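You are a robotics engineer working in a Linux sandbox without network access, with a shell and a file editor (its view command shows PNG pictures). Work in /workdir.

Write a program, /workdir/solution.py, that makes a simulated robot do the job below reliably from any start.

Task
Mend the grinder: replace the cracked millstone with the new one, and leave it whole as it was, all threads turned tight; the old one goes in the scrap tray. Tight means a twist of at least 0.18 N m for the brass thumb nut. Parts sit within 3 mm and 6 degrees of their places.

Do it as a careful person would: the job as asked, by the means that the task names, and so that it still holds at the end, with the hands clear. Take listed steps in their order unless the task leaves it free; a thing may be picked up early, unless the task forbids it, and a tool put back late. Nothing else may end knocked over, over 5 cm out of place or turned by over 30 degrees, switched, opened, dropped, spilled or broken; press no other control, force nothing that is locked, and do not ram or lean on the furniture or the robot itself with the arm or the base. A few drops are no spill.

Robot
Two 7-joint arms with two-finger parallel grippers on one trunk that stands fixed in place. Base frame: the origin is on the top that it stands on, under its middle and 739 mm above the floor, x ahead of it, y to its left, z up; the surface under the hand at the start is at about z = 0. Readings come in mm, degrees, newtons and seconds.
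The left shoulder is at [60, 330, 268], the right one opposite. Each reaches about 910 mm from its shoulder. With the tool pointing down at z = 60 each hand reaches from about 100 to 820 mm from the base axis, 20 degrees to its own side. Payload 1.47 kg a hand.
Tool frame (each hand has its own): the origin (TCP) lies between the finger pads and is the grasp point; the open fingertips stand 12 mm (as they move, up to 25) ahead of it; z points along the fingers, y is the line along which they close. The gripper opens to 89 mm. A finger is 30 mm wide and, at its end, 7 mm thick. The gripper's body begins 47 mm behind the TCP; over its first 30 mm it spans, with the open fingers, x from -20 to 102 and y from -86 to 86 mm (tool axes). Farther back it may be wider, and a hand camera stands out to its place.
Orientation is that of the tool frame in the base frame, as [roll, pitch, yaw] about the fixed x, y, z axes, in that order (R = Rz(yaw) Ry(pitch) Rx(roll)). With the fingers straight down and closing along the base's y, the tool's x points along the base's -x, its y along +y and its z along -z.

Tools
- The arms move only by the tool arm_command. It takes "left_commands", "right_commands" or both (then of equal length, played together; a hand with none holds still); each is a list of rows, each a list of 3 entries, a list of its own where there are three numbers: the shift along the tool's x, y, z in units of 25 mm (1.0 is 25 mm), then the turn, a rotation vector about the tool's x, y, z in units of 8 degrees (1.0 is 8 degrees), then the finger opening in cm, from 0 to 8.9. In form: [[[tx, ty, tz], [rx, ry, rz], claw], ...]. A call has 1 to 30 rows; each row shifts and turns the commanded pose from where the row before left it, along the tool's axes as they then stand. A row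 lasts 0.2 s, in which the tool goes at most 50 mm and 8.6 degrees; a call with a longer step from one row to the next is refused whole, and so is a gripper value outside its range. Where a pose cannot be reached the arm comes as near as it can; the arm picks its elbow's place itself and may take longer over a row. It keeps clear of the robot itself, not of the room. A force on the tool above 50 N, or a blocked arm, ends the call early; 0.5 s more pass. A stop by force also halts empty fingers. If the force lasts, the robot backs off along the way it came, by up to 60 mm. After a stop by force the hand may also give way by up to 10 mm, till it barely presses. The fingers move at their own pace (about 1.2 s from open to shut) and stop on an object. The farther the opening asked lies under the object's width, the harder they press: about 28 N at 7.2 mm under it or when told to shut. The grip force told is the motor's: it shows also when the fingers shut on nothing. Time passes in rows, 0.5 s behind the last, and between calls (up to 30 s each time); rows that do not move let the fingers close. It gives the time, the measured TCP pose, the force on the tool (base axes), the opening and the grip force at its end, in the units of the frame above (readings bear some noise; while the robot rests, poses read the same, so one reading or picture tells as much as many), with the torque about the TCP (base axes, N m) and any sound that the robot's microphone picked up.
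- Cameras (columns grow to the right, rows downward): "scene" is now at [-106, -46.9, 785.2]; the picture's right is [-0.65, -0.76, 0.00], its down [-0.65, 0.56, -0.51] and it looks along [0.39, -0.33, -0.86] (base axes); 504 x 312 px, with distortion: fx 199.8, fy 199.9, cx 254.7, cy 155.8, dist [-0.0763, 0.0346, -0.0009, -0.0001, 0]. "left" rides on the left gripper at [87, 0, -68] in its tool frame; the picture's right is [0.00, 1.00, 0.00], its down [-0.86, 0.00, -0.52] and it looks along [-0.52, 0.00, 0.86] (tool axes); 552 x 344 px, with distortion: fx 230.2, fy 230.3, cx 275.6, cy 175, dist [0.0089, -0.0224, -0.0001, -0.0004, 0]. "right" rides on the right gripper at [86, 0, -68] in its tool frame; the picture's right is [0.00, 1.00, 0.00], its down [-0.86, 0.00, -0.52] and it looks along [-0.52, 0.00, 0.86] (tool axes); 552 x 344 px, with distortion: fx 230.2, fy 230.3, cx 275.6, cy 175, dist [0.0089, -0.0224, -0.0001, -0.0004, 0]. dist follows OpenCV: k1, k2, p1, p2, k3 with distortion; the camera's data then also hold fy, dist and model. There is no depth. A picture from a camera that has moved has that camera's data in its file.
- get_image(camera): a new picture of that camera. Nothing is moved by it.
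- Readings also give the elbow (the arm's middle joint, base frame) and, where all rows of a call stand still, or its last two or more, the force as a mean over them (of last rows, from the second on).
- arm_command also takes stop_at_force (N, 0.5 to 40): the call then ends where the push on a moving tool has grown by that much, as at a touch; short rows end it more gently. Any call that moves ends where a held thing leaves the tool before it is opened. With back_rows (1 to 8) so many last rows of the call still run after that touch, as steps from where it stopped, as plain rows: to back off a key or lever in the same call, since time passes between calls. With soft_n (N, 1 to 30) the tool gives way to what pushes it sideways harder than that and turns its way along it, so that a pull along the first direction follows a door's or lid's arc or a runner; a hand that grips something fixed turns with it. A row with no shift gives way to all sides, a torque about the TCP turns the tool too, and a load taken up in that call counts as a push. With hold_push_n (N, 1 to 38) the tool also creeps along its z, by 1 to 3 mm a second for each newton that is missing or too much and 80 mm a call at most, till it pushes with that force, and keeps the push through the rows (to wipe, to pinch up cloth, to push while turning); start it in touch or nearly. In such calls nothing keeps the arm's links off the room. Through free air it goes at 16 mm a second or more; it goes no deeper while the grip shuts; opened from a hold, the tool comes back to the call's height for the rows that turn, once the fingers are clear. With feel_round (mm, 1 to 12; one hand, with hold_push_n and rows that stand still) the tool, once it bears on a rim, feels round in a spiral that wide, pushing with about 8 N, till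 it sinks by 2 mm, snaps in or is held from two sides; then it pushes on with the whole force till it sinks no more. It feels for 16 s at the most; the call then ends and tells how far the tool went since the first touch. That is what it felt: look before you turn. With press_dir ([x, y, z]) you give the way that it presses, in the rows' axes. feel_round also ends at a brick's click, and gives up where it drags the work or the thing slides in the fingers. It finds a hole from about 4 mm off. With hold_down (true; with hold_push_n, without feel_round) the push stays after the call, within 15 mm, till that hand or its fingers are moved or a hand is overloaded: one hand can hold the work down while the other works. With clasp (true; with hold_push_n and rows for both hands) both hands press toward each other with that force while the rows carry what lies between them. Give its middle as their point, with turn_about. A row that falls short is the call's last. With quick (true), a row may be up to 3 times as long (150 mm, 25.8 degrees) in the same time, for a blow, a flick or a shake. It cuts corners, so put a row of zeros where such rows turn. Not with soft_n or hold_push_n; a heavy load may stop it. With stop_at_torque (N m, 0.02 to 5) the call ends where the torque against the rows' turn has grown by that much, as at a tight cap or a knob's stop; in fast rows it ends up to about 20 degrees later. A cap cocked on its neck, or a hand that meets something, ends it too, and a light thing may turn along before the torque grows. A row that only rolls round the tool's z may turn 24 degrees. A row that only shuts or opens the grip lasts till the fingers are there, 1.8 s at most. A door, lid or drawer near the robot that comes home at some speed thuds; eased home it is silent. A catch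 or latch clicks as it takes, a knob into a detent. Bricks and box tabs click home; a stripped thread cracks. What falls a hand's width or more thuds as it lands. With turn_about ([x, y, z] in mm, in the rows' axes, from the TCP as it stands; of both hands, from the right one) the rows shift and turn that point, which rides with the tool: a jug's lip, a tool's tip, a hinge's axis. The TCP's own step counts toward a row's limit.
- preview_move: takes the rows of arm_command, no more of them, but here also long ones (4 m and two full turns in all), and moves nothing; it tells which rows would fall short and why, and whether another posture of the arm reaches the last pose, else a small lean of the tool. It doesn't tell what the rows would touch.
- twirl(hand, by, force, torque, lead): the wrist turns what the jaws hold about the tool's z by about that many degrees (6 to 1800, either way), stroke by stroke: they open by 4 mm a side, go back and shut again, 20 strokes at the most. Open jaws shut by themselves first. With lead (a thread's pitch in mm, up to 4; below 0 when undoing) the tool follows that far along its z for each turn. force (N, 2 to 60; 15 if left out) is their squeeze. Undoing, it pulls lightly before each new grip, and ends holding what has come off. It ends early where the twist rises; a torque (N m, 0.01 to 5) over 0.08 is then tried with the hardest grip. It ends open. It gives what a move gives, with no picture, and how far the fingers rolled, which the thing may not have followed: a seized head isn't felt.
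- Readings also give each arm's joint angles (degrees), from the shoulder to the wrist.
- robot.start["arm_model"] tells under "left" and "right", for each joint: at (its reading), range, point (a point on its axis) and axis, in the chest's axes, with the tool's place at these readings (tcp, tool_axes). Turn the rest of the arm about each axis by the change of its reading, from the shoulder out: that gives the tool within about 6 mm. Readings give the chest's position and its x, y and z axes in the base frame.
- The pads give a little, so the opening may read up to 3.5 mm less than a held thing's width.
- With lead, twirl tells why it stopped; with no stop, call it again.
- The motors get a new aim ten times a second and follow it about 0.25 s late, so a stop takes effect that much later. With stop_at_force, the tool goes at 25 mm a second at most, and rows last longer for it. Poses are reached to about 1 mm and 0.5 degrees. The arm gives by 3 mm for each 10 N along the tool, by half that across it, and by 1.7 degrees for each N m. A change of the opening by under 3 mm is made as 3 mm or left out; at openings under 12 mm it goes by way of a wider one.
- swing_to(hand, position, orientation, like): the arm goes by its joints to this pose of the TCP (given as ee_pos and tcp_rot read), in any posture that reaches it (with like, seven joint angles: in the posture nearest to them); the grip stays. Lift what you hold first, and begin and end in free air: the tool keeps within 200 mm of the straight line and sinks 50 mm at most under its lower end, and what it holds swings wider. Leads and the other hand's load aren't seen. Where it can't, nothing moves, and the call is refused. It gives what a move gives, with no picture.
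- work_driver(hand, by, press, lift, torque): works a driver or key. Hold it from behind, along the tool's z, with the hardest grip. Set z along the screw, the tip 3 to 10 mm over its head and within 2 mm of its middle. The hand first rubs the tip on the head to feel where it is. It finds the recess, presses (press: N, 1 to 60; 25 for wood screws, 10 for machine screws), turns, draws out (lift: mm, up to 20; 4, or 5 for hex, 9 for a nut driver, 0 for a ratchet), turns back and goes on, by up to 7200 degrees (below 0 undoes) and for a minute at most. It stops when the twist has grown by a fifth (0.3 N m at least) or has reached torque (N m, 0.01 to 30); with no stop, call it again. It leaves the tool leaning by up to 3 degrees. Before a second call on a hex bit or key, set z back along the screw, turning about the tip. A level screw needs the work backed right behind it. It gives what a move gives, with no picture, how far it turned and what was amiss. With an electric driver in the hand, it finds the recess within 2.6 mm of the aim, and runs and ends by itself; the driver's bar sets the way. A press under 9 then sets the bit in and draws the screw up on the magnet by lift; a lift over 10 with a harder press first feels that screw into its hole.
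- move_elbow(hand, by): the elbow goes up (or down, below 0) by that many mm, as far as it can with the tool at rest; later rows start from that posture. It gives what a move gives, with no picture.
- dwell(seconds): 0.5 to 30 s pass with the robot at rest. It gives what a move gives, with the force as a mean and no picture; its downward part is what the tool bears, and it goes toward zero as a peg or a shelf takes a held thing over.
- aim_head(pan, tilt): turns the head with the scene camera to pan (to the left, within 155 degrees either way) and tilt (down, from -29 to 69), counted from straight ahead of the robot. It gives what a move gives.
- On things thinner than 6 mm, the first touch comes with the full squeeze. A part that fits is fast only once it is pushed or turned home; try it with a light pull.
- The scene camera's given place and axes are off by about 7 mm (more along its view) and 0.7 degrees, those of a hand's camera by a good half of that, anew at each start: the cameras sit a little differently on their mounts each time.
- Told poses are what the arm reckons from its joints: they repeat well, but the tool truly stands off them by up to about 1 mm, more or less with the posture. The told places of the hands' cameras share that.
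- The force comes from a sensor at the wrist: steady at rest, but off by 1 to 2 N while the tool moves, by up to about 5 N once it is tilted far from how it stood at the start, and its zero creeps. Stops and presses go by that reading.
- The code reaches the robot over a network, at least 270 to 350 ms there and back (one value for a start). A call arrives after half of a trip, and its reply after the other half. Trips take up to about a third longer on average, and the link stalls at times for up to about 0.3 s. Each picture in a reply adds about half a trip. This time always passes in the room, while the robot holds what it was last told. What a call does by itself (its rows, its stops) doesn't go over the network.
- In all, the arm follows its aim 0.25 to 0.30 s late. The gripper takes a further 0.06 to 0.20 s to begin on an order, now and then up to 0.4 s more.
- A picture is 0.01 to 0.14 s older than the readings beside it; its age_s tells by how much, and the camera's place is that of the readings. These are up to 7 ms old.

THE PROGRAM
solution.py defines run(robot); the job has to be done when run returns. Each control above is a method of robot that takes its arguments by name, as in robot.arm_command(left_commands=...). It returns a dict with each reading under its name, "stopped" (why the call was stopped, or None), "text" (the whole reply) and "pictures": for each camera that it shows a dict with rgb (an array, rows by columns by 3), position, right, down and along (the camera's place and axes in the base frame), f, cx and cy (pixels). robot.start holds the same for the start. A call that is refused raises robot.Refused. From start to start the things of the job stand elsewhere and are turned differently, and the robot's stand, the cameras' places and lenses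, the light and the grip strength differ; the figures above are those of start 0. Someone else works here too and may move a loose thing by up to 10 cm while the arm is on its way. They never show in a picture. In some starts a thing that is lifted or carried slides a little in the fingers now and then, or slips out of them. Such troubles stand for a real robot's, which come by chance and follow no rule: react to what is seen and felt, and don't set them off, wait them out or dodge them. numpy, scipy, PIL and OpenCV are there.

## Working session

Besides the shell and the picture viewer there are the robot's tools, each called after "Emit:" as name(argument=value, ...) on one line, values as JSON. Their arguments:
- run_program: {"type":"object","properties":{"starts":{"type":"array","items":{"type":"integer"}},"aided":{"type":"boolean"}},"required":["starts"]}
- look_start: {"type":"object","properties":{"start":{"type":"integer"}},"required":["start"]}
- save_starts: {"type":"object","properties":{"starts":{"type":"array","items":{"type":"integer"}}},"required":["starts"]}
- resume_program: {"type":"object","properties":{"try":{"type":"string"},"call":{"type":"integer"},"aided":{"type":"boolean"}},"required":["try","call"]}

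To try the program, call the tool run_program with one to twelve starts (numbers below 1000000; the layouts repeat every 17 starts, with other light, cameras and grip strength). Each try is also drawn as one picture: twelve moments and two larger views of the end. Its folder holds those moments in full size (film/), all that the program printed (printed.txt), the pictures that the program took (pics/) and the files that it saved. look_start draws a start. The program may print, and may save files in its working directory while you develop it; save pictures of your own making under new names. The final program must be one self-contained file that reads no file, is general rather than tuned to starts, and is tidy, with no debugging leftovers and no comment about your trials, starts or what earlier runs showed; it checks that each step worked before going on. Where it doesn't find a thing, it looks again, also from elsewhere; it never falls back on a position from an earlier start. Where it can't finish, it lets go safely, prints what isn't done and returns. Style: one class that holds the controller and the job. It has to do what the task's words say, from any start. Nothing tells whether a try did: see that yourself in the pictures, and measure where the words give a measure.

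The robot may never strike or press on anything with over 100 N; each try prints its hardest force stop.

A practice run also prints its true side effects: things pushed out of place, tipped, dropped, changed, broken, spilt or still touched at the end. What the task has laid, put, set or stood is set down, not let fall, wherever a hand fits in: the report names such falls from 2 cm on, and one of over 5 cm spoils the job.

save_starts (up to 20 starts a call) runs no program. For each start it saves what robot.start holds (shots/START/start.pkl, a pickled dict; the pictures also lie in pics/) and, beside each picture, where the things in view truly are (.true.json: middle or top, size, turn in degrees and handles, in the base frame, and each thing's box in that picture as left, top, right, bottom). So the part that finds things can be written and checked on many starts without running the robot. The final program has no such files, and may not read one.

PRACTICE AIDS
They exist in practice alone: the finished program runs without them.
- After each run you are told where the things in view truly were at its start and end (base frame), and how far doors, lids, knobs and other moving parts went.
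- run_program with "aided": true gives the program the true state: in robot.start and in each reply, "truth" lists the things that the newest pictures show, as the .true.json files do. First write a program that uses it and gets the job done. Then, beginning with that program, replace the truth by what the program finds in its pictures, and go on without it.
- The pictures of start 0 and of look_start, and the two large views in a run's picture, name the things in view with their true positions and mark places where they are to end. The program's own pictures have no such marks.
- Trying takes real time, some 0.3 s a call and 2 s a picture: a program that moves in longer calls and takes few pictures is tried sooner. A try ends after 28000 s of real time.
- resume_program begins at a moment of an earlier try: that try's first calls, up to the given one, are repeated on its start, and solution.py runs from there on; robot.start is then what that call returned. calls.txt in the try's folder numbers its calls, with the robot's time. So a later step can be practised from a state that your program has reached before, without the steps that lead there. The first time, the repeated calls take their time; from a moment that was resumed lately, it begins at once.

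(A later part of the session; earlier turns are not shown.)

```bash
cd /workdir && sed -n 1,480p src/b_job.py
```

```text
# ---------------------------------------------------------------------- the controller

class GrinderJob:
    """Controller and job.

    LookupError means that a step went amiss and can be tried again, RuntimeError that the job can't go on.
    """

    def __init__(self, robot):
        self.robot = robot
        self.state = dict(robot.start)
        self.arms = {hand: read_arm(self.state, hand) for hand in HANDS}
        self.claw = {hand: self.opening(hand) for hand in HANDS}
        self.mounts = {hand: (HAND_CAMERA, 0.0) for hand in HANDS}  # the camera's pose on the hand, and how sure it is
        self.offsets = {hand: [] for hand in HANDS}  # between the tool's place as its camera and its reading tell it
        self.table_colour = {}
        self.rests = {}
        self.room = None
        self.busy = self.worker = HANDS[0]
        self.station_yaw = None
        self.stack = ["base", *STRIPPING[::-1]]
        self.proud = 0.0  # how far the top of the stack stands above its seat
        self.places = {}
        self.held = None
        self.strayed = set()  # things that have to be looked for
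        self.unsure = set()  # parts that may have toppled
        self.spoilt = []  # stances that didn't work
        self.inspected = self.scrapped = self.tight = False

    # ------------------------------------------------------------------ readings and plain moves

    def offset(self, hand):
        return np.median(self.offsets[hand] or [np.zeros(3)], 0)

    def tool(self, hand):
        return (self.state[f"{hand}_ee_pos"] + self.offset(hand),
                Rotation.from_euler("xyz", self.state[f"{hand}_tcp_rot"], degrees=True).as_matrix())

    def stance(self, hand):
        position, axes = self.tool(hand)
        return np.r_[position, heading(axes[:, 1]) + 90, np.degrees(np.arctan2(-axes[2, 0], -axes[2, 2]))]

    def joints(self, hand):
        return np.array(self.state[f"{hand}_joint angles"])

    def opening(self, hand):
        return self.state[f"{hand}_opening"]

    def load_pose(self):
        return compose(self.tool(self.held.hand), self.held.pose)

    def stray(self, name, trouble="isn't where it was"):
        """Note that a thing has to be looked for, and break off the step."""
        self.strayed.add(name)
        self.spoilt.append(self.stance(self.busy))
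        if name in TILTS:
            self.unsure.add(name)
            if name in self.stack:
                self.stack.remove(name)
                self.places[name], self.proud = self.places["base"], 0.0
        raise LookupError(f"the {name} {trouble}")

    def call(self, control, **arguments):
        """Use a control and keep its readings. Gives why it stopped, if it did."""
        try:
            self.state.update(getattr(self.robot, control)(**arguments))
        except self.robot.Refused as refusal:
            return f"refused ({refusal})"
        stop, held = self.state["stopped"], self.held
        if held and ("left the tool" in (stop or "") or self.opening(held.hand) < GRIPS[held.name][0] - 7):
            origin, axes = self.load_pose()
            self.places[held.name] = upright(origin * [1, 1, 0], heading(axes[:, 0]))
            self.held, self.claw[held.hand] = None, wide(held.name)
            self.stray(held.name, "slipped out of the fingers")
        return stop

    def rows(self, hand, steps, **options):
        """Play steps in the tool's axes, one to a row."""
        self.busy = hand
        commands = [[(step[:3] / 25).tolist(), (step[3:] / 8).tolist(), self.claw[hand] / 10]
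                    for step in np.array(steps, float)]
        return self.call("arm_command", **{f"{hand}_commands": commands}, **options)

    def follow(self, hand, stances, **options):
        """Pass through the stances, a row for each; more where the step is too long for one."""
        path = [self.stance(hand)]
        for stance in stances:
            change = np.r_[stance[:3] - path[-1][:3], wrap(stance[3:] - path[-1][3:])]
            count = int(max(np.linalg.norm(change[:3]) / 44, np.hypot(*change[3:]) / 7)) + 1
            path += list(path[-1] + change * np.arange(1, count + 1)[:, None] / count)
        for part in np.array_split(path[1:], (len(path) - 2) // 30 + 1):
            poses = [self.tool(hand), *zip(part[:, :3], attitudes(part))]
            steps = [step_between(before, after) for before, after in zip(poses, poses[1:])]
            stop = self.rows(hand, steps, **options)
            if stop:
                return stop
            if (np.abs(step_between(self.tool(hand), poses[-1])) > [4, 4, 4, 1.7, 1.7, 1.7]).any():
                return "the arm fell short"
        return None

    def line(self, hand, stance, step=20.0, **options):
        """Go straight to the stance."""
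        start = self.stance(hand)
        change = stance - start
        change[3] = wrap(change[3])
        count = int(max(np.linalg.norm(change[:3]) / step, np.hypot(*change[3:]) / 6)) + 1
        return self.follow(hand, start + change * np.arange(1, count + 1)[:, None] / count, **options)

    def rise(self, hand, z):
        """Go straight up to the height, minding a snag."""
        stance = self.stance(hand)
        if z > stance[2] + 2 and self.line(hand, stance + lifted(z - stance[2]), 5, stop_at_force=12):
            raise LookupError(f"the {hand} hand was held back on its way up")

    def sink(self, hand, stance, ledges=(), force=4.0):
        """Go across and down to the stance till a touch; slowly where the TCP nears a ledge's height."""
        heights = [self.stance(hand)[2]]
        while heights[-1] > stance[2]:
            below = [ledge + 2.5 for ledge in ledges if ledge - 2 < heights[-1]]
            heights.append(max(min(heights[-1] - 0.6, max(below + [heights[-1] - 5])), stance[2]))
        return self.follow(hand, [np.r_[stance[:2], z, stance[3:]] for z in heights], stop_at_force=force)

    def reach_down(self, hand, stance):
        if self.sink(hand, stance):
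            self.spoil(stance, f"the {hand} hand touched something on its way down")

    def spoil(self, stance, trouble):
        """Note that the stance is to be shunned, and break off the step."""
        self.spoilt.append(stance)
        raise LookupError(trouble)

    def shunned(self, stances):
        """How often each stance, or one much like it, hasn't worked."""
        return sum((apart(stances, spoilt) < 15) * (np.abs(wrap(stances - spoilt)[:, 3:]).max(1) < 18)
                   for spoilt in self.spoilt)

    def set_claw(self, hand, opening):
        self.claw[hand] = min(opening, 89)
        self.rows(hand, np.zeros((1, 6)))

    def roll(self, hand, angle, **options):
        """Turn the tool about its own axis; above zero is clockwise for a tool that points down."""
        count = int(abs(angle) / 20) + 1
        return self.rows(hand, [(0, 0, 0, 0, 0, angle / count)] * count, **options)

    # ------------------------------------------------------------------ the room and ways through it

    def map_room(self, views):
        """Find the table, the wall behind it and what stands on it: space is free where the table shows behind it."""
        cells = GRID_ORIGIN + GRID_STEP * np.moveaxis(np.indices(GRID_SIZE), 0, -1)
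        ground, free = cells[:, :, 0] * [1, 1, 0], np.zeros(GRID_SIZE, bool)
        for view in views:
            table = cv2.morphologyEx((view.tints["table"] > 0.5).astype(np.uint8), cv2.MORPH_OPEN, np.ones((4, 4)))
            for name, pose in self.places.items():
                points = placed(pose, hull(self.shape(name)))
                if ((points - view.eye[0]) @ view.eye[1][:, 2]).min() > 50:
                    patch = cv2.convexHull(project(view, np.vstack([points, points * [1, 1, 0]])).astype(np.int32))
                    cv2.fillConvexPoly(table, patch, 1)
                    cv2.polylines(table, [patch], True, 1, 9)
            free |= sample(table, project(view, cells)) > 0
        labels, _ = ndimage.label(ndimage.binary_opening(free[..., 0], np.ones((3, 3))))
        near = labels[np.linalg.norm(ground, axis=-1) < 450]
        if not near.any():
            raise RuntimeError("the table isn't in sight")
        top = labels == np.bincount(near[near > 0]).argmax()
        middle, size, angle = cv2.minAreaRect(ground[top][:, :2].astype(np.float32))
        middle, outward = np.r_[middle, 0], bearing(angle + 90 * (size[0] > size[1]))
        length = middle + np.linspace(-0.45, 0.45, 40)[:, None] * max(size) * np.cross(UP, outward)
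        shades = [np.nanmedian([sample(view.tints["bright"], project(view, length + side * outward), np.nan)
                                for view in views]) for side in np.array([1, -1]) * (min(size) / 2 + 20)]
        if shades[1] < shades[0]:
            outward = -outward
        inset = np.min([size[k] / 2 - np.abs((ground - middle) @ bearing(angle + 90 * k)) for k in (0, 1)], 0)
        inside = np.all([inset > 25] + [apart(ground, arm.foot) > 125 for arm in self.arms.values()], 0)
        filled = np.logical_and.accumulate(~free, -1) & inside[..., None]
        self.room = SimpleNamespace(
            wall=(outward, outward @ middle + min(size) / 2), table=ground[inset > -10], ground=ground,
            margin=ndimage.distance_transform_edt(top) * GRID_STEP,
            gaps=ndimage.distance_transform_edt(~filled) * GRID_STEP - GRID_STEP / 2)

    def shape(self, name):
        return stacked(self.stack) if name == "base" else SHAPES[name]

    def floor_at(self, point):
        """The height of what a part would rest on at the point."""
        for name, height in (("tray", TRAY_FLOOR), ("base", PLINTH)):
            if name in self.places and within(SHAPES[name], placed(invert(self.places[name]), np.r_[point[:2], 8])):
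                return height
        return 0

    def gaps(self, hand, points, skip=()):
        """The distance of the points from all that the hand's arm must keep clear of, save the things in skip."""
        flat, other = points.reshape(-1, 3), HANDS[hand == HANDS[0]]
        outward, distance = self.room.wall
        cells = np.clip(np.round((flat - GRID_ORIGIN) / GRID_STEP).astype(int), 0, np.array(GRID_SIZE) - 1)
        over_grid = np.maximum(flat[:, 2] - GRID_ORIGIN[2] - GRID_STEP * GRID_SIZE[2], 0)
        gaps = np.minimum(distance - flat @ outward, np.hypot(self.room.gaps[tuple(cells.T)], over_grid))
        rest, balls = self.rests[other], hand_balls(89)[-9:]
        centres, radii = arm_balls(self.arms[other], rest.joints)
        head = np.outer(np.linspace(0.1, 1, 14), self.robot.start["pictures"]["scene"]["position"])
        centres = np.vstack([centres, placed((rest.stance[:3], attitudes(rest.stance)), balls[:, :3]), head])
        gaps = np.minimum(gaps, (cdist(flat, centres) - np.r_[radii + 20, balls[:, 3] + 30, [45] * len(head)]).min(1))
        things = [(self.shape(name), pose) for name, pose in self.places.items() if name not in skip]
        if "base" in self.places and "base" not in skip:
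            origin, axes = self.places["base"]
            things += [(GRINDER_BULK, (origin, axes)), (SPOUT, (origin, axes @ turn(-90 * UP)))]
        for shape, pose in [*things, (ARM_FOOT, upright(self.arms[other].foot))]:
            extent = hull(shape)
            near = (apart(flat, pose[0]) < extent[:, 0].max() + 110) & (flat[:, 2] < extent[:, 2].max() + 110)
            gaps[near] = np.minimum(gaps[near], gap_to(shape, pose, flat[near]))
        return gaps.reshape(points.shape[:-1])

    def load_points(self):
        """Points all round the held part, in the tool's axes."""
        return placed(self.held.pose, hull(SHAPES[self.held.name]))

    def hand_clearance(self, hand, stances, opening, skip=(), laden=False):
        """The room left around the hand at each stance; if laden, around its load too."""
        balls, arm = hand_balls(opening), self.arms[hand]
        if laden:
            balls = np.vstack([balls, np.pad(self.load_points(), ((0, 0), (0, 1)))])
        centres = balls[:, :3] @ np.swapaxes(attitudes(stances), -1, -2) + stances[..., None, :3]
        gaps = np.min([self.gaps(hand, centres, skip), gap_to(ARM_FOOT, upright(arm.foot), centres),
                       np.linalg.norm(centres - arm.points[1], axis=-1) - 75], 0)
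        return (gaps - balls[:, 3]).min(-1)

    def arm_clearance(self, hand, joints, reached):
        """The room left around the arm, and within its joints' travel; far below zero where it doesn't reach."""
        centres, radii = arm_balls(self.arms[hand], joints)
        room = (self.gaps(hand, centres[..., 3:, :]) - radii[3:]).min(-1) - 10
        return np.where(reached, np.minimum(room, ease(self.arms[hand], joints)), -1000)

    def rate(self, hand, stances, opening, skip=(), laden=False, heights=(HOVER, 0)):
        """The least room that hand and arm have as they come down over each stance through these heights."""
        paths = stances[:, None] + lifted(heights)
        return np.minimum(self.hand_clearance(hand, paths, opening, skip, laden),
                          self.arm_clearance(hand, *natural_postures(self.arms[hand], paths))).min(-1)

    def way(self, hand, goal):
        """The stances on a roomy and short way round the arm's foot to the goal; None if no way is free."""
        arm, laden = self.arms[hand], bool(self.held) and self.held.hand == hand
        ways = routes(*to_polar(arm, np.array([self.stance(hand), goal])))
        rows = legs(ways, *((28, 6) if laden else (44, 6.5)))
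        best, least = None, np.inf
        for batch in np.array_split(rows.sum(1).argsort(), len(ways) // 16):
            if rows[batch[0]].sum() > least - 3:
                break
            paths = from_polar(arm, along(ways[batch], rows[batch].max(0)))
            room = np.minimum(self.hand_clearance(hand, paths, max(self.opening(hand), self.claw[hand]), (), laden),
                              self.arm_clearance(hand, *postures(arm, self.joints(hand), paths)))
            ends = [room[:, [k]] + 0.2 * np.linalg.norm((paths - paths[:, [k]])[..., :3], axis=-1) for k in (0, -1)]
            cost = rows[batch].sum(1) + 1.5 * (np.minimum(np.min(ends, 0), 28) - room).max(1)
            cost += np.maximum(15 - room[:, -1], 0)
            cost[(room.min(1) < np.minimum(room[:, [0, -1]].min(1) - 1, 4)) | (room[:, -1] < -8)] = np.inf
            if cost.min() < least:
                best, least = batch[cost.argmin()], cost.min()
        return None if best is None else from_polar(arm, along(ways[best], rows[best]))

    def cross(self, hand, goal):
        path = self.way(hand, goal)
        stop = "there is no free way" if path is None else self.follow(hand, path)
        if stop:
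            self.spoil(goal, f"the {hand} hand didn't get where it should: {stop}")

    def retire(self, hand):
        if np.linalg.norm((self.stance(hand) - self.rests[hand].stance)[:3]) > 20:
            self.cross(hand, self.rests[hand].stance)

    def travel(self, hand, goal):
        """Go to the stance, with the other hand out of the way, and raise an elbow that has sunk aside."""
        self.retire(HANDS[hand == HANDS[0]])
        self.cross(hand, goal)
        natural = natural_postures(self.arms[hand], goal[None, None])[0][0, 0]
        elbows = arm_frames(self.arms[hand], np.array([natural, self.joints(hand)]))[2][:, 3]
        if elbows[1, 2] < elbows[0, 2] - 6:
            self.call("move_elbow", hand=hand, by=200)

    # ------------------------------------------------------------------ looking

    def look(self, camera):
        """A new picture, with all that is needed to measure in it."""
        picture = self.robot.get_image(camera=camera)["pictures"][camera]
        rgb = picture["rgb"].astype(np.float32)
        if camera not in self.table_colour:
            colours = colour(rgb)
            reddish = (colours[..., 0] > 0.25) & (np.abs(colours[..., 1] - 0.2) < 0.27)
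            if reddish.mean() < 0.02:
                raise RuntimeError(f"the {camera} camera doesn't show the table")
            self.table_colour[camera] = np.median(colours[reddish], 0)
        view = SimpleNamespace(
            rgb=rgb, edges=edge_field(rgb), tints=tint_maps(rgb, self.table_colour[camera]), eye=camera_pose(picture),
            f=picture["f"], fy=picture.get("fy", picture["f"]), cx=picture["cx"], cy=picture["cy"],
            dist=picture.get("dist", [0] * 5), tool=None, opening=None, load=None)
        if camera in HANDS:
            view.tool, view.opening = compose(view.eye, invert(HAND_CAMERA)), self.opening(camera)
            self.offsets[camera].append(view.tool[0] - self.state[f"{camera}_ee_pos"])
            if view.opening > 85 and self.mounts[camera][1] < 0.8:
                self.calibrate(camera, view)
            view.eye = compose(view.tool, self.mounts[camera][0])
            if self.held and self.held.hand == camera:
                view.load = SHAPES[self.held.name], compose(view.tool, self.held.pose)
        return view

    def calibrate(self, hand, view):
        """Find where the camera truly sits on the hand, from how it shows the open fingers."""
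        shape, pose, frame = finger_shape(view.opening), view.tool, view.tool[1]
        view = without(view, "opening")
        for steps in (lattice((14, 2), (8, 0.5), (14, 2)), lattice((2, 0.5), (1, 0.25), (2, 0.5))):
            pose = shifted(pose, frame, search(view, shape, pose, frame, steps)[0])
        pose, support = fit(view, shape, pose, frame, (20, 20, 20, 0, 0, 0))
        if support > max(self.mounts[hand][1], 0.6):
            self.mounts[hand] = compose(invert(pose), view.eye), support

    def recognise(self, name, view, pose, reach):
        """The pose near the given one that suits the thing best, in any way that it may lie, and its score."""
        guesses, yaw = [pose], heading(pose[1][:, 0])
        if name == "base":
            guesses = [upright(pose[0], yaw + 90 * k) for k in range(4)]
            if "crank" not in self.stack:
                guesses = [max(guesses, key=lambda guess: guess[1][:, 0] @ self.places["base"][1][:, 0])]
        elif name in self.unsure:
            ground = placed(pose, middle_of(name))
            ground[2] = self.floor_at(ground)
            guesses = [resting(name, ground, yaw + spin, tilt) for tilt in TILTS[name]
                       for spin in (range(0, 360, 12) if tilt % 180 and name != "crank" else [0])]
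        found = [match(view, self.shape(name), guess, reach, 12 * (name in PERIODS)) for guess in guesses]
        return max(found, key=lambda result: result[1] + 0.06 * (tilt_of(result[0]) < 1))

    def exposure(self, name, view, pose):
        """How much of a part at this pose the view would show: none if something else stands in the line of sight."""
        sight = np.linspace(placed(pose, middle_of(name)), view.eye[0], 80)
        clear = self.gaps(self.busy, sight, ["tray", *self.strayed]).min() > 3
        return clear * visible(view, placed(pose, hull(SHAPES[name]))).mean() ** 3

    def find(self, name, views):
        """Look for a thing all over the table. Tells whether the views show it, and notes where."""
        origins = (self.room.table[:, None] + [(0, 0, 0), (5, 5, 0), (0, 5, 0), (5, 0, 0)]).reshape(-1, 3)
        others = [(GRINDER_BULK if other == "base" else SHAPES[other], pose) for other, pose in self.places.items()
                  if other not in (name, "tray", *self.strayed)]
        for shape, pose in others + [(ARM_FOOT, upright(arm.foot)) for arm in self.arms.values()]:
            origins = origins[gap_to(shape, pose, origins + 10 * UP) > 0]
        yaws, tints = np.arange(0, PERIODS.get(name, 15), 15), 2 if name in self.unsure else None
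        scores = np.prod([[likeness(view, name, origins, turn(yaw * UP))[:tints] for view in views] for yaw in yaws], 2)
        total, found = (scores.max(1) + scores.mean(1)) / 2, []
        for _ in range(6):
            k, i = np.unravel_index(total.argmax(), total.shape)
            view = views[scores[k, :, i].argmax()]
            pose, score = self.recognise(name, view, upright(origins[i], yaws[k]), 24 if name in self.unsure else 14)
            if name in self.unsure:
                score *= self.exposure(name, view, pose)
            found.append((pose, score * np.sqrt(total[k, i] * np.prod(likeness(view, name, *pose)[1:]))))
            total[:, apart(origins, origins[i]) < 45] = 0
        pose, score = max(found, key=lambda result: result[1])
        if score < (0.25 if name == "base" else 0.4):
            return False
        self.places[name] = pose
        self.strayed.discard(name)
        return True

    def outlooks(self, name):
        """Stances from which to look for a thing: down on its last place from two sides, then from afar."""
        hands = sorted(HANDS, key=lambda hand: hand != self.busy)
        for hand in hands if name in self.places else ():
            yaws = np.arange(0, 360, 20)
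            stances = stances_at(self.places[name][0] * [1, 1, 0] + 270 * UP - 20 * bearing(yaws), yaws, -19)
            room = np.minimum(self.rate(hand, stances, 89, heights=(0,)), 30)
            room -= 0.02 * np.abs(wrap(yaws - self.stance(hand)[3])) + 8 * self.shunned(stances)
            for _ in range(2):
                if room.max() > 10:
                    yield hand, stances[room.argmax()]
                room[np.abs(wrap(yaws - yaws[room.argmax()])) < 70] = 0
        for aside, hand in product((0, 35, -35, 70, -70), hands):
            arm = self.arms[hand]
            yield hand, from_polar(arm, to_polar(arm, self.rests[hand].stance) + [0, aside, 0, 0, 0])

    def seek(self, name):
        """Look for a thing from one side after another, till it is found."""
        for hand, stance in self.outlooks(name):
            self.claw[hand] = 89
            with suppress(LookupError):
                self.travel(hand, stance)
                if self.find(name, [self.look(hand)]):
                    return
        raise RuntimeError(f"the {name} is nowhere to be seen")

    def locate(self, name, view, reach):
        """Measure how a thing lies on the table, near where it should be."""
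        pose, score = self.recognise(name, view, self.places[name], reach)
        spin = 3 * (name in PERIODS or 1 < tilt_of(pose) < 179)
        (origin, axes), support = fit(view, SHAPES[name], pose, LEVEL, (3, 3, 1, 0, 0, spin))
        if support < 0.4 or score + support < 0.92:
            self.stray(name)
        self.places[name] = np.r_[origin[:2], pose[0][2]], axes
        return self.places[name]

    def locate_base(self, view, height):
        """Measure where the grinder's axis is at this height. It is never taken for granted, as it yields to a push."""
        origin, axes = self.places["base"]
        pose = np.r_[origin[:2], height], axes
        step, score = search(view, stacked(self.stack, None, -height), pose, LEVEL, lattice((16, 1), (16, 1)),
                             (0.004, 0.004, 0, 0, 0, 0))
        if score < 0.35:
            self.stray("base")
        (origin, axes), _ = fit(view, stacked(self.stack, ["base"], -height), shifted(pose, LEVEL, step), LEVEL,
                                (3, 3, 1.5, 0.3, 0.3, 1))
        self.places["base"] = upright(origin - height * UP, heading(axes[:, 0]))

    def locate_top(self, view):
        """Measure how the topmost part sits on the grinder; one that has fallen may hang anywhere on the spindle."""
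        name, (origin, axes) = self.stack[-1], self.places["base"]
        shape, frame = stacked(self.stack, [name], -SEATS[name]), axes
        pose = origin + (SEATS[name] + self.proud) * UP, axes @ turn([0, CRANK_SAG * (name == "crank"), 0])
        spin = (12, 1.5) if name == "crank" else None
        steps = lattice((2, 1), (2, 1), (4 if name == "nut" else 2, 1), None, None, spin)
        if name in self.unsure:
            shape, reach = SHAPES[name], (SPINDLE_TOP - SEATS[name]) / 2
            steps = lattice((3, 1.5), (3, 1.5), (reach + 1, 1), None, None, spin) + np.eye(6)[2] * (reach - self.proud)
        step, score = search(view, shape, pose, frame, steps, (0.01, 0.01, 0.0003, 0, 0, 0.002))
        slack = (1.5, 1.5, 1, 0, 0.5, 3) if name == "crank" else (1.5, 1.5, 1, 0, 0, 0)
        pose, support = fit(view, shape, shifted(pose, frame, step * [0, 0, 1, 1, 1, 1]), frame, slack,
                            step * [1, 1, 0, 0, 0, 0])
        if score < 0.4 or support < 0.35:
            self.stray(name, "isn't in its seat")
        proud = pose[0][2] - origin[2] - SEATS[name]
        self.proud = proud if proud > (0 if name == "nut" else 3) else 0.0
        self.unsure.discard(name)
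        return np.r_[pose[0][:2], origin[2] + SEATS[name] + self.proud], pose[1]

    def locate_load(self, view):
        """Measure how the held part lies in the fingers: it can slide along the pads and pivot between them."""
        (shape, pose), frame = view.load, turn(self.stance(self.held.hand)[3] * UP)
        view, costs = without(view, "load"), (0.006, 0, 0.004, 0, 0.002, 0)
        slack = np.array([2, 0.5, 0.6, 0, 0.7, 1.5 * (self.held.name == "crank")])
        near, near_score = search(view, shape, pose, frame, lattice((3, 1), (1, 0.5), (2, 1)), costs)
        far, far_score = search(view, shape, pose, frame, lattice((8, 1), None, (12, 1), None, (16, 4)), costs)
        if far_score > near_score + 0.05:
            pose, support = fit(view, shape, shifted(pose, frame, far), frame, slack * [1, 1, 3, 1, 4, 1])
        else:
            pose, support = fit(view, shape, pose, frame, slack, near)
        self.held.seen = support > 0.3
        if self.held.seen:
            self.held.pose = compose(invert(view.tool), pose)

    # ------------------------------------------------------------------ choosing grips and places

    def choose_station(self):
        """Pick the arm that does the work, and the side from which it reaches in under the spindle's top."""
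        origin, axes = self.places["base"]
        offs, choices = np.arange(-150, 151, 15), []
        for hand, arm in self.arms.items():
            azimuth = heading(origin - arm.foot)
            tops = np.vstack([mounting_stances("nut", origin + SEATS["nut"] * UP, azimuth + np.array([0, -90, 90])),
                              mounting_stances("crank", origin + SEATS["crank"] * UP, heading(-axes[:, 0]))])
            sides = mounting_stances(NEW, origin + SEATS[NEW] * UP, azimuth + offs)
            room = np.minimum(self.rate(hand, sides, 89, ["base"], heights=(170, 85, 0)),
                              self.rate(hand, tops, 50, ["base"], heights=(55, 0)).min())
            merit = np.minimum(room, 20) + 0.1 * room - 0.02 * (np.abs(offs) + apart(origin, arm.foot))
            merit += 6 * (hand == self.worker and self.station_yaw is not None)
            choices += [choice for choice in zip(merit, room, [hand] * len(offs), azimuth + offs) if choice[1] > -5]
        if not choices:
            raise RuntimeError("neither arm has room to work on the grinder")
        *_, self.worker, self.station_yaw = max(choices)

    def best_grip(self, name, pose, options):
        """The best of the stances that the options hold for each hand, to grip the part at the pose."""
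        skip = [name] + ["tray"] * (self.floor_at(pose[0]) == TRAY_FLOOR)
        handles = placed(pose, np.array([HANDLES[name], middle_of(name)]))
        grips = [SimpleNamespace(merit=-np.inf, room=-np.inf)]
        for hand, stances in options.items():
            if len(stances):
                off = np.abs(to_polar(self.arms[hand], stances)[:, 3])
                room = np.where(off < 172, self.rate(hand, stances, wide(name), skip), -1000)
                merit = np.minimum(room, 16) + 0.15 * room - 0.02 * off + 0.12 * np.minimum(stances[:, 4], 0)
                merit -= 5 * (hand != self.worker) + 0.3 * apart(stances, handles[:, None]).min(0) + 100 * (room < -3)
                merit -= 12 * self.shunned(stances)
                k = merit.argmax()
                grips.append(SimpleNamespace(hand=hand, stance=stances[k], room=room[k], merit=merit[k]))
        return max(grips, key=lambda grip: grip.merit)
```

```bash
cd /workdir && sed -n 481,1000p src/b_job.py
```

```text
    def next_grip(self, name, pose):
        """The best grip that gets the part on: one that rights it, or that takes it to the tray or the grinder."""
        stances = handle_stances(name, pose)
        if tilt_of(pose) > 8:
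            options = dict.fromkeys(HANDS, stances[[rights(stance, pose) for stance in stances]])
        elif name == OLD:
            there, options = handle_stances(name, upright(self.tray_floor())), {}
            for hand in HANDS:
                leans = there[self.rate(hand, there, wide(name), [name, "tray"]) > 8, 4]
                options[hand] = stances[np.isin(stances[:, 4], leans)]
        else:
            yaws = [heading(-pose[1][:, 0])] if name == "crank" else np.arange(0, 360, 10)
            options = {self.worker: mounting_stances(name, pose[0], yaws)}
        return self.best_grip(name, pose, options)

    def choose_grip(self, name):
        """The grip that gets a part on; where that has no room, any with which it can be taken elsewhere."""
        pose = self.places[name]
        grip = self.next_grip(name, pose)
        if grip.room < 8 or grip.merit < 0:
            other = self.best_grip(name, pose, dict.fromkeys(HANDS, handle_stances(name, pose)))
            grip = other if other.merit > grip.merit + 3 else grip
        if grip.room < -3:
            self.stray(name, "lies where no hand has room to take it")
        return grip

    def tray_floor(self):
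        return np.r_[self.places["tray"][0][:2], TRAY_FLOOR]

    def load_stances(self, points, yaws):
        """The stances with these yaws in which the held part rests on the points."""
        origin, axes = self.held.pose
        stances = stances_at(points, yaws, resting_lean(axes[:, 2]))
        tools = attitudes(stances)
        stances[..., :2] -= (tools @ origin)[..., :2]
        stances[..., 2] -= (tools[..., 2, :] @ np.vstack([self.load_points(), origin]).T).min(-1)
        return stances

    def choose_spot(self):
        """A free place for the held part, from which it can be taken for its next step, and the hand's yaw there."""
        name, hand = self.held.name, self.held.hand
        foot, base = self.arms[hand].foot, self.places["base"][0]
        spots, margin = self.room.ground[::3, ::3].reshape(-1, 3), self.room.margin[::3, ::3].ravel()
        azimuth, free = heading((spots - foot).T), self.gaps(hand, spots + 10 * UP) - GRIPS[name][0] / 2
        cost = 0.06 * apart(spots, base) - 0.3 * np.minimum(free, 80) + 0.3 * np.maximum(120 - margin, 0)
        cost += 0.05 * np.abs(azimuth - heading(base - foot)) + np.maximum(np.abs(azimuth) - 110, 0)
        for other in {NEW, "tray"} & set(self.places):
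            cost += 0.3 * np.maximum(190 - apart(spots, self.places[other][0]), 0)
        usable = np.all([margin > 75, free > 30, apart(spots, foot) < 640, np.hypot(*spots.T[:2]) > 190]
                        + [apart(spots, arm.foot) > 240 for arm in self.arms.values()]
                        + [apart(spots, spoilt) > 80 for spoilt in self.spoilt], 0)
        offs = np.arange(-165, 166, 15)
        swivel = np.abs(offs - to_polar(self.arms[hand], self.stance(hand))[3]) + np.abs(offs) / 2
        order = np.flatnonzero(usable)[cost[usable].argsort()]
        for batch in np.array_split(order, len(order) // 60 + 1) if len(order) else ():
            stances = self.load_stances(spots[batch, None], azimuth[batch, None] + offs)
            room = self.rate(hand, stances.reshape(-1, 5), wide(name), laden=True).reshape(len(batch), -1)
            total = np.where(room > 12, cost[batch, None] + 0.05 * swivel - 0.7 * room, np.inf)
            for k in total.min(1).argsort()[:np.isfinite(total).any(1).sum()]:
                stance = stances[k, total[k].argmin()]
                pose = compose((stance[:3], attitudes(stance)), self.held.pose)
                if self.next_grip(name, pose).room > 12 and self.way(hand, stance + lifted(HOVER)) is not None:
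                    return spots[batch[k]], stance[3]
        raise RuntimeError(f"there is no free place for the {name}")

    # ------------------------------------------------------------------ taking and setting down

    def close_on(self, name, hand, pose):
        """Shut the fingers on the part that lies at the pose; they draw it to their middle."""
        self.set_claw(hand, 0)
        if abs(self.opening(hand) - GRIPS[name][0]) > 5:
            self.set_claw(hand, wide(name))
            self.stray(name, "wasn't between the fingers")
        if name != "crank" and tilt_of(pose) < 1:
            pose = upright(pose[0], self.stance(hand)[3])
        origin, axes = compose(invert(self.tool(hand)), pose)
        origin[1] -= min(placed((origin, axes), np.array([HANDLES[name], middle_of(name)]))[:, 1], key=abs)
        self.held = SimpleNamespace(name=name, hand=hand, pose=(origin, axes), seen=True)

    def let_go(self):
        name, hand, self.held = self.held.name, self.held.hand, None
        self.set_claw(hand, GRIPS[name][0] + 14)

    def pick(self, name):
        """Take a part from the table, looking again on the way, since it may have been moved."""
        planned, grip = self.places[name], self.choose_grip(name)
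        hand, self.claw[grip.hand] = grip.hand, wide(name)
        self.travel(hand, grip.stance + lifted(HOVER))
        pose = self.locate(name, self.look(hand), 24)
        self.unsure.discard(name)
        if apart(pose[0], planned[0]) > 8 or pose[1][:, 2] @ planned[1][:, 2] < 0.96:
            return
        self.reach_down(hand, carried(grip.stance, planned, pose))
        pose = self.locate(name, self.look(hand), 6)
        stance = carried(grip.stance, planned, pose)
        if abs((stance - self.stance(hand))[:3] @ bearing(stance[3])) > 1.3:
            self.line(hand, stance, stop_at_force=4)
        self.close_on(name, hand, pose)
        del self.places[name]
        self.rise(hand, stance[2] + HOVER)

    def set_down(self, point, yaw):
        """Set the held part down on the point by touch, and see that it stays there."""
        name, hand = self.held.name, self.held.hand
        stance = self.load_stances(point, yaw)
        self.travel(hand, stance + lifted(HOVER))
        view = self.look(hand)
        self.locate_load(view)
        around = ring(GRIPS[name][0] / 2 + 8, 0, 24) + point
        around = around[visible(view, around)]
        if point[2] == TRAY_FLOOR:
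            if apart(self.locate("tray", view, 40)[0], point) > 15:
                raise LookupError("the tray has been moved")
            point = self.tray_floor()
        elif len(around) > 5 and sample(view.tints["table"], project(view, around)).mean() < 0.6:
            self.spoil(stance, f"the place chosen for the {name} isn't free")
        stance = self.load_stances(point, yaw)
        stance[2] = max(stance[2], point[2] + finger_depth(GRIPS[name][0], stance[4]))
        self.line(hand, stance + lifted(30), stop_at_force=8)
        touched = self.sink(hand, stance - lifted(12), stance[2] + np.array([1, -3, -7]), 2)
        if not touched or self.stance(hand)[2] > stance[2] + (8 if self.held.seen else 16):
            self.spoil(stance, f"the {name} didn't meet the table where it should")
        origin, axes = self.load_pose()
        self.places[name] = upright(np.r_[origin[:2], point[2]], heading(axes[:, 0]))
        if axes[2, 2] < 0.98 or not self.held.seen:
            self.places[name] = origin, axes
            self.unsure.add(name)
        self.let_go()
        self.rise(hand, stance[2] + HOVER)
        self.locate(name, self.look(hand), 9)

    def park(self):
        self.set_down(*self.choose_spot())

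    def scrap(self):
        """Lay the old stone in the tray; where the grip on it can't get in there, stand it aside for another."""
        hand = self.held.hand
        stances = self.load_stances(self.tray_floor(), np.arange(0, 360, 10))
        grip = self.best_grip(OLD, upright(self.tray_floor()), {hand: stances})
        if grip.room < 6 or grip.merit < -5:
            self.park()
            return
        self.set_down(self.tray_floor(), grip.stance[3])
        self.scrapped = apart(self.places[OLD][0], self.tray_floor()) < 20 and tilt_of(self.places[OLD]) < 8

    # ------------------------------------------------------------------ work on the grinder

    def over_grinder(self, name):
        """The stance that grips the part in its seat, and the one from which the hand goes down to it."""
        origin, axes = self.places["base"]
        yaw = {"nut": heading(origin - self.arms[self.worker].foot), "crank": heading(-axes[:, 0])}
        stance = mounting_stances(name, origin + SEATS[name] * UP, yaw.get(name, self.station_yaw))
        return stance, stance + lifted(max(OVER_SPINDLE - SEATS[name], 50))

    def inspect(self):
        """Take a close look at the grinder, and settle which arm works on it from which side."""
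        self.choose_station()
        self.claw[self.worker] = 89
        self.travel(self.worker, self.over_grinder("nut")[1])
        view, shape = self.look(self.worker), stacked(self.stack)
        pose, _ = self.recognise("base", view, self.places["base"], 24)
        step, _ = search(view, shape, pose, LEVEL, lattice(*[None] * 5, (180 if "crank" in self.stack else 10, 1)))
        self.places["base"] = shifted(pose, LEVEL, step)
        self.locate_base(view, SEATS["crank"])
        self.choose_station()
        self.inspected = True

    def look_at_top(self):
        """Measure the grinder and its topmost part from where the working hand is."""
        view = self.look(self.worker)
        self.locate_base(view, min(SEATS[self.stack[-1]] + self.proud + 10, 205))
        return self.locate_top(view)

    def approach(self):
        """Bring the open fingers to just above the topmost part on the grinder, and measure how it sits."""
        name, hand = self.stack[-1], self.worker
        self.claw[hand] = wide(name)
        stance, hover = self.over_grinder(name)
        self.travel(hand, hover)
        if name in self.unsure:
            self.look_at_top()
        elif hover[2] > stance[2] + self.proud + 60:
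            self.locate_base(self.look(hand), SEATS[name] + 40)
        if hover[2] > stance[2] + self.proud + 60:
            self.reach_down(hand, self.over_grinder(name)[0] + lifted(self.proud + 45))
        return self.look_at_top()

    def take_off(self):
        """Lift the topmost part off the spindle."""
        name, hand = self.stack[-1], self.worker
        origin, axes = pose = self.approach()
        level = stance = mounting_stances(name, origin, self.over_grinder(name)[0][3])
        if name == "crank":
            sag, hub = np.degrees(np.arcsin(-axes[2, 0])), placed(pose, middle_of(name))
            level = np.r_[hub[:2], level[2], heading(-axes[:, 0]), 0]
            stance = np.r_[hub + turn(sag * axes[:, 1]) @ (level[:3] - hub), level[3], -sag]
        self.reach_down(hand, stance)
        if name == "nut":
            self.unscrew(stance)
        else:
            self.close_on(name, hand, pose)
        self.stack.pop()
        self.proud = 0.0
        if name == "crank":
            self.line(hand, level + lifted(2), 1.5)
        self.rise(hand, self.over_grinder(name)[1][2])

    def turn_back(self, stance):
        """Roll the open hand round to the stance."""
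        arm = self.arms[self.worker]
        angle = to_polar(arm, self.stance(self.worker))[3] - to_polar(arm, stance)[3]
        if abs(angle) > 12:
            self.roll(self.worker, angle - 5 * np.sign(angle))
        self.line(self.worker, stance)

    def thread_holds(self):
        """Whether the thread keeps the gripped nut from following a light pull."""
        return self.rows(self.worker, [(0, 0, -0.6, 0, 0, 0)] * 10, stop_at_force=4) is not None

    def unscrew(self, stance):
        """Undo the nut by half turns, till a light pull finds it free. Ends holding it."""
        hand, seated = self.worker, stance - lifted(self.proud)
        if self.proud < 2:
            self.call("twirl", hand=hand, by=-40, force=40, lead=-PITCH)
        for _ in range(20):
            self.claw[hand] = GRIPS["nut"][0] + 12
            self.turn_back(seated + [0, 0, self.proud, -90, 0])
            self.close_on("nut", hand, upright(np.r_[seated[:2], SEATS["nut"] + self.proud]))
            self.roll(hand, -180)
            self.proud = min(self.proud + PITCH / 2, THREAD)
            if not self.thread_holds():
                return
            self.let_go()
        raise LookupError("the nut doesn't come off")

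    def screw_down(self):
        """Run the nut down by half turns till it is snug, tighten it, and see that it sits on the crank."""
        hand = self.worker
        seated = mounting_stances("nut", self.approach()[0] - self.proud * UP, self.over_grinder("nut")[0][3])
        self.reach_down(hand, seated + lifted(self.proud))
        for _ in range(20):
            self.claw[hand] = GRIPS["nut"][0] + 12
            self.turn_back(seated + [0, 0, self.proud, 90, 0])
            self.close_on("nut", hand, upright(np.r_[seated[:2], SEATS["nut"] + self.proud]))
            snug = self.roll(hand, 180, stop_at_torque=SNUG_TORQUE)
            self.proud = max(self.proud - PITCH / 2, 0)
            self.let_go()
            if snug:
                break
        self.turn_back(seated + [0, 0, self.proud, 30, 0])
        stop = self.call("twirl", hand=hand, by=180, force=40, torque=TIGHT_TORQUE, lead=PITCH)
        self.set_claw(hand, wide("nut"))
        self.rise(hand, self.over_grinder("nut")[1][2])
        self.look_at_top()
        self.tight = "rose to the torque" in (stop or "") and self.proud < 2.5

    def mountable(self):
        """Whether the held part lies in the working hand as the grinder needs it."""
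        name, stance = self.held.name, self.load_stances(np.zeros(3), 0)
        ahead, _, above, _, lean = stance - mounting_stances(name, np.zeros(3), 0)
        axes = attitudes(stance) @ self.held.pose[1]
        return (self.held.hand == self.worker and self.held.seen and axes[2, 2] > 0.99 and -3 < above < 9
                and abs(ahead) < (2.5 if name == "nut" else 8) and abs(lean) < (3 if name == "nut" else 6)
                and (name != "crank" or axes[0, 0] < -0.97))

    def take_aim(self, yaw):
        """Measure the held part and the grinder in one picture. Gives the stance that brings it into its seat."""
        name, view = self.held.name, self.look(self.worker)
        self.locate_load(view)
        if not self.mountable():
            raise LookupError(f"the {name} has shifted in the fingers")
        self.locate_base(view, min([*LEDGES[name], 205]))
        origin, axes = self.places["base"]
        if name == "crank":
            yaw = heading(axes[:, 0]) + self.stance(self.worker)[3] - heading(self.load_pose()[1][:, 0])
        elif name == "hopper":
            origin = self.locate_top(view)[0] - SEATS["cover"] * UP
        return self.load_stances(origin + (SEATS[name] + THREAD * (name == "nut")) * UP, yaw)

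    def work_down(self, aim, ledges):
        """Get on with a part that stops short of the aim: by a firmer push, and on the spindle by feeling round."""
        hand, slender = self.worker, self.held.name not in ("cover", "hopper")
        for _ in range(3):
            here = self.stance(hand)
            if not aim[2] + 3 < here[2] < ledges[0] + (3 if slender else -3):
                return
            self.sink(hand, np.r_[here[:2], aim[2] - 6, aim[3:]], ledges, 5)
            if slender and np.abs(self.stance(hand)[2] - ledges[:-1]).min() < 3:
                self.rows(hand, np.zeros((2, 6)), hold_push_n=4, feel_round=3, press_dir=list(-self.tool(hand)[1][2]))

    def feel_in(self, aim):
        """Let the held part down to the aim; where it stays on a ledge, try the likeliest place not yet tried."""
        name, hand = self.held.name, self.worker
        ledges = aim[2] + np.array([*LEDGES[name], SEATS[name]]) - SEATS[name]
        offsets = lattice((3, 0.2), (3, 0.2))[:, :3]
        odds = (1 + np.square(offsets / [1.6, 1, 1]).sum(1)) ** -2.5
        offsets = offsets @ turn(aim[3] * UP).T
        for _ in range(12):
            best = offsets[ndimage.gaussian_filter(odds.reshape(31, 31), 3).argmax()]
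            if not self.sink(hand, aim + np.r_[best[:2], -6, 0, 0], ledges, 2):
                break
            self.work_down(aim, ledges)
            missed = self.stance(hand) - aim
            if missed[2] < 3:
                return
            odds *= 1 - 0.9 * np.exp(-0.5 * apart(offsets, missed) ** 4)
            self.rise(hand, max(self.stance(hand)[2], ledges[0]) + 3.5)
        raise LookupError(f"the {name} doesn't go into its seat")

    def put_on(self):
        """Put the held part into its seat and see that it sits; of the nut, start the thread."""
        name, hand = self.held.name, self.worker
        stance, hover = self.over_grinder(name)
        yaw = stance[3] + 88 * (name == "nut")
        self.travel(hand, self.load_stances(self.places["base"][0] + (SEATS[name] + hover[2] - stance[2]) * UP, yaw))
        aim = self.take_aim(yaw)
        if name in ("cover", "hopper"):
            self.reach_down(hand, aim + lifted(LEDGES[name][0] - SEATS[name] + 38))
            aim = self.take_aim(yaw)
        self.feel_in(aim)
        if name == "nut":
            self.roll(hand, 175, hold_push_n=3)
            if not self.thread_holds():
                raise LookupError("the nut's thread didn't take")
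        self.stack.append(name)
        self.proud = (THREAD - PITCH / 2) * (name == "nut")
        self.let_go()
        self.claw[hand] = wide(name)
        self.rise(hand, self.stance(hand)[2] + 45)
        self.look_at_top()
        self.rise(hand, hover[2])

    # ------------------------------------------------------------------ the job

    def get_ready(self):
        """Raise both hands to where their cameras overlook the table, and find the things of the job."""
        for hand, arm in self.arms.items():
            stance = from_polar(arm, np.array([300, to_polar(arm, self.stance(hand))[1], 600, 0, -31]))
            self.claw[hand] = 89
            self.line(hand, stance, 40)
            self.rests[hand] = SimpleNamespace(stance=stance, joints=self.joints(hand))
        views = [self.look(camera) for camera in (*HANDS, "scene")]
        self.map_room(views)
        for name in ("base", "tray", NEW):
            if not self.find(name, views):
                self.seek(name)
        self.map_room(views)

    def regain(self):
        """Look for a thing that has strayed; on the spindle first, if it was lost over the grinder."""
        name = min(self.strayed)
        if self.held:
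            self.park()
            return
        if name in TILTS and apart(self.places[name][0], self.places["base"][0]) < 40:
            self.stack.append(name)
            self.strayed.remove(name)
            del self.places[name]
            with suppress(LookupError):
                self.approach()
            self.back_off()
        if name in self.strayed:
            self.seek(name)
            self.inspected &= name != "base"

    def back_off(self):
        """Go straight up till the hand and its load are clear. A load that sticks on the spindle is left there."""
        hand = self.busy
        if not self.held:
            self.set_claw(hand, max(self.claw[hand], self.opening(hand) + 14 * (self.claw[hand] == 0)))
        stance = self.stance(hand)
        lowest = self.load_pose()[0][2] if self.held else stance[2] - finger_depth(self.opening(hand), stance[4]) - 4
        at_grinder = "base" in self.places and apart(stance, self.places["base"][0]) < 60
        try:
            self.rise(hand, stance[2] + (OVER_SPINDLE + 12 * (not self.held) if at_grinder else HOVER) - lowest)
        except LookupError:
            if self.held:
                self.abandon_load()
            raise

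    def abandon_load(self):
        """Let the held part down till it rests on something, and let go of it."""
        name, hand = self.held.name, self.held.hand
        self.sink(hand, self.stance(hand) - lifted(self.load_pose()[0][2] + 10), force=3)
        self.places[name] = upright(self.load_pose()[0] * [1, 1, 0])
        self.let_go()
        self.stray(name, "had to be left")

    def advance(self):
        """Do the next thing that the state of the job asks for."""
        built = self.stack[1:] == list(BUILDING[:len(self.stack) - 1]) and (not self.proud or "nut" in self.stack)
        due = OLD if not self.scrapped else BUILDING[min(len(self.stack), len(BUILDING)) - 1]
        if self.strayed:
            self.regain()
        elif self.held:
            if self.held.name == OLD:
                self.scrap()
            elif built and self.held.name == due and self.mountable():
                self.put_on()
            else:
                self.park()
        elif not self.inspected:
            self.inspect()
        elif not built:
            self.take_off()
        elif "nut" in self.stack:
            self.screw_down()
        else:
            self.pick(due)

    def work(self):
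        """Advance the job till it is done, backing off after each step that went amiss."""
        self.get_ready()
        tries, trouble = Counter(), "the job doesn't get on"
        while not self.tight:
            stage = tuple(self.stack), self.scrapped
            tries[stage] += 1
            if tries[stage] > 24:
                raise RuntimeError(trouble)
            try:
                self.advance()
            except LookupError as error:
                trouble = str(error)
                with suppress(LookupError):
                    self.back_off()

    def leave(self):
        """Set down what is still held, and take the hands clear."""
        for step in (self.back_off, self.park, self.abandon_load):
            if self.held:
                with suppress(LookupError, RuntimeError):
                    step()
        if self.room:
            with suppress(LookupError):
                self.back_off()
                self.retire(self.busy)

    def run(self):
        try:
            self.work()
        except RuntimeError as error:
            self.leave()
            left = [f"the {name} isn't on the grinder" for name in BUILDING if name not in self.stack]
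            left += ["the cracked millstone isn't in the tray"] * (not self.scrapped)
            left += ["the nut isn't tight"] * (OLD not in self.stack and "nut" in self.stack)
            print(f"Stopped, as {error}. Not done: {'; '.join(left)}.")
        else:
            self.leave()


def run(robot):
    GrinderJob(robot).run()
```

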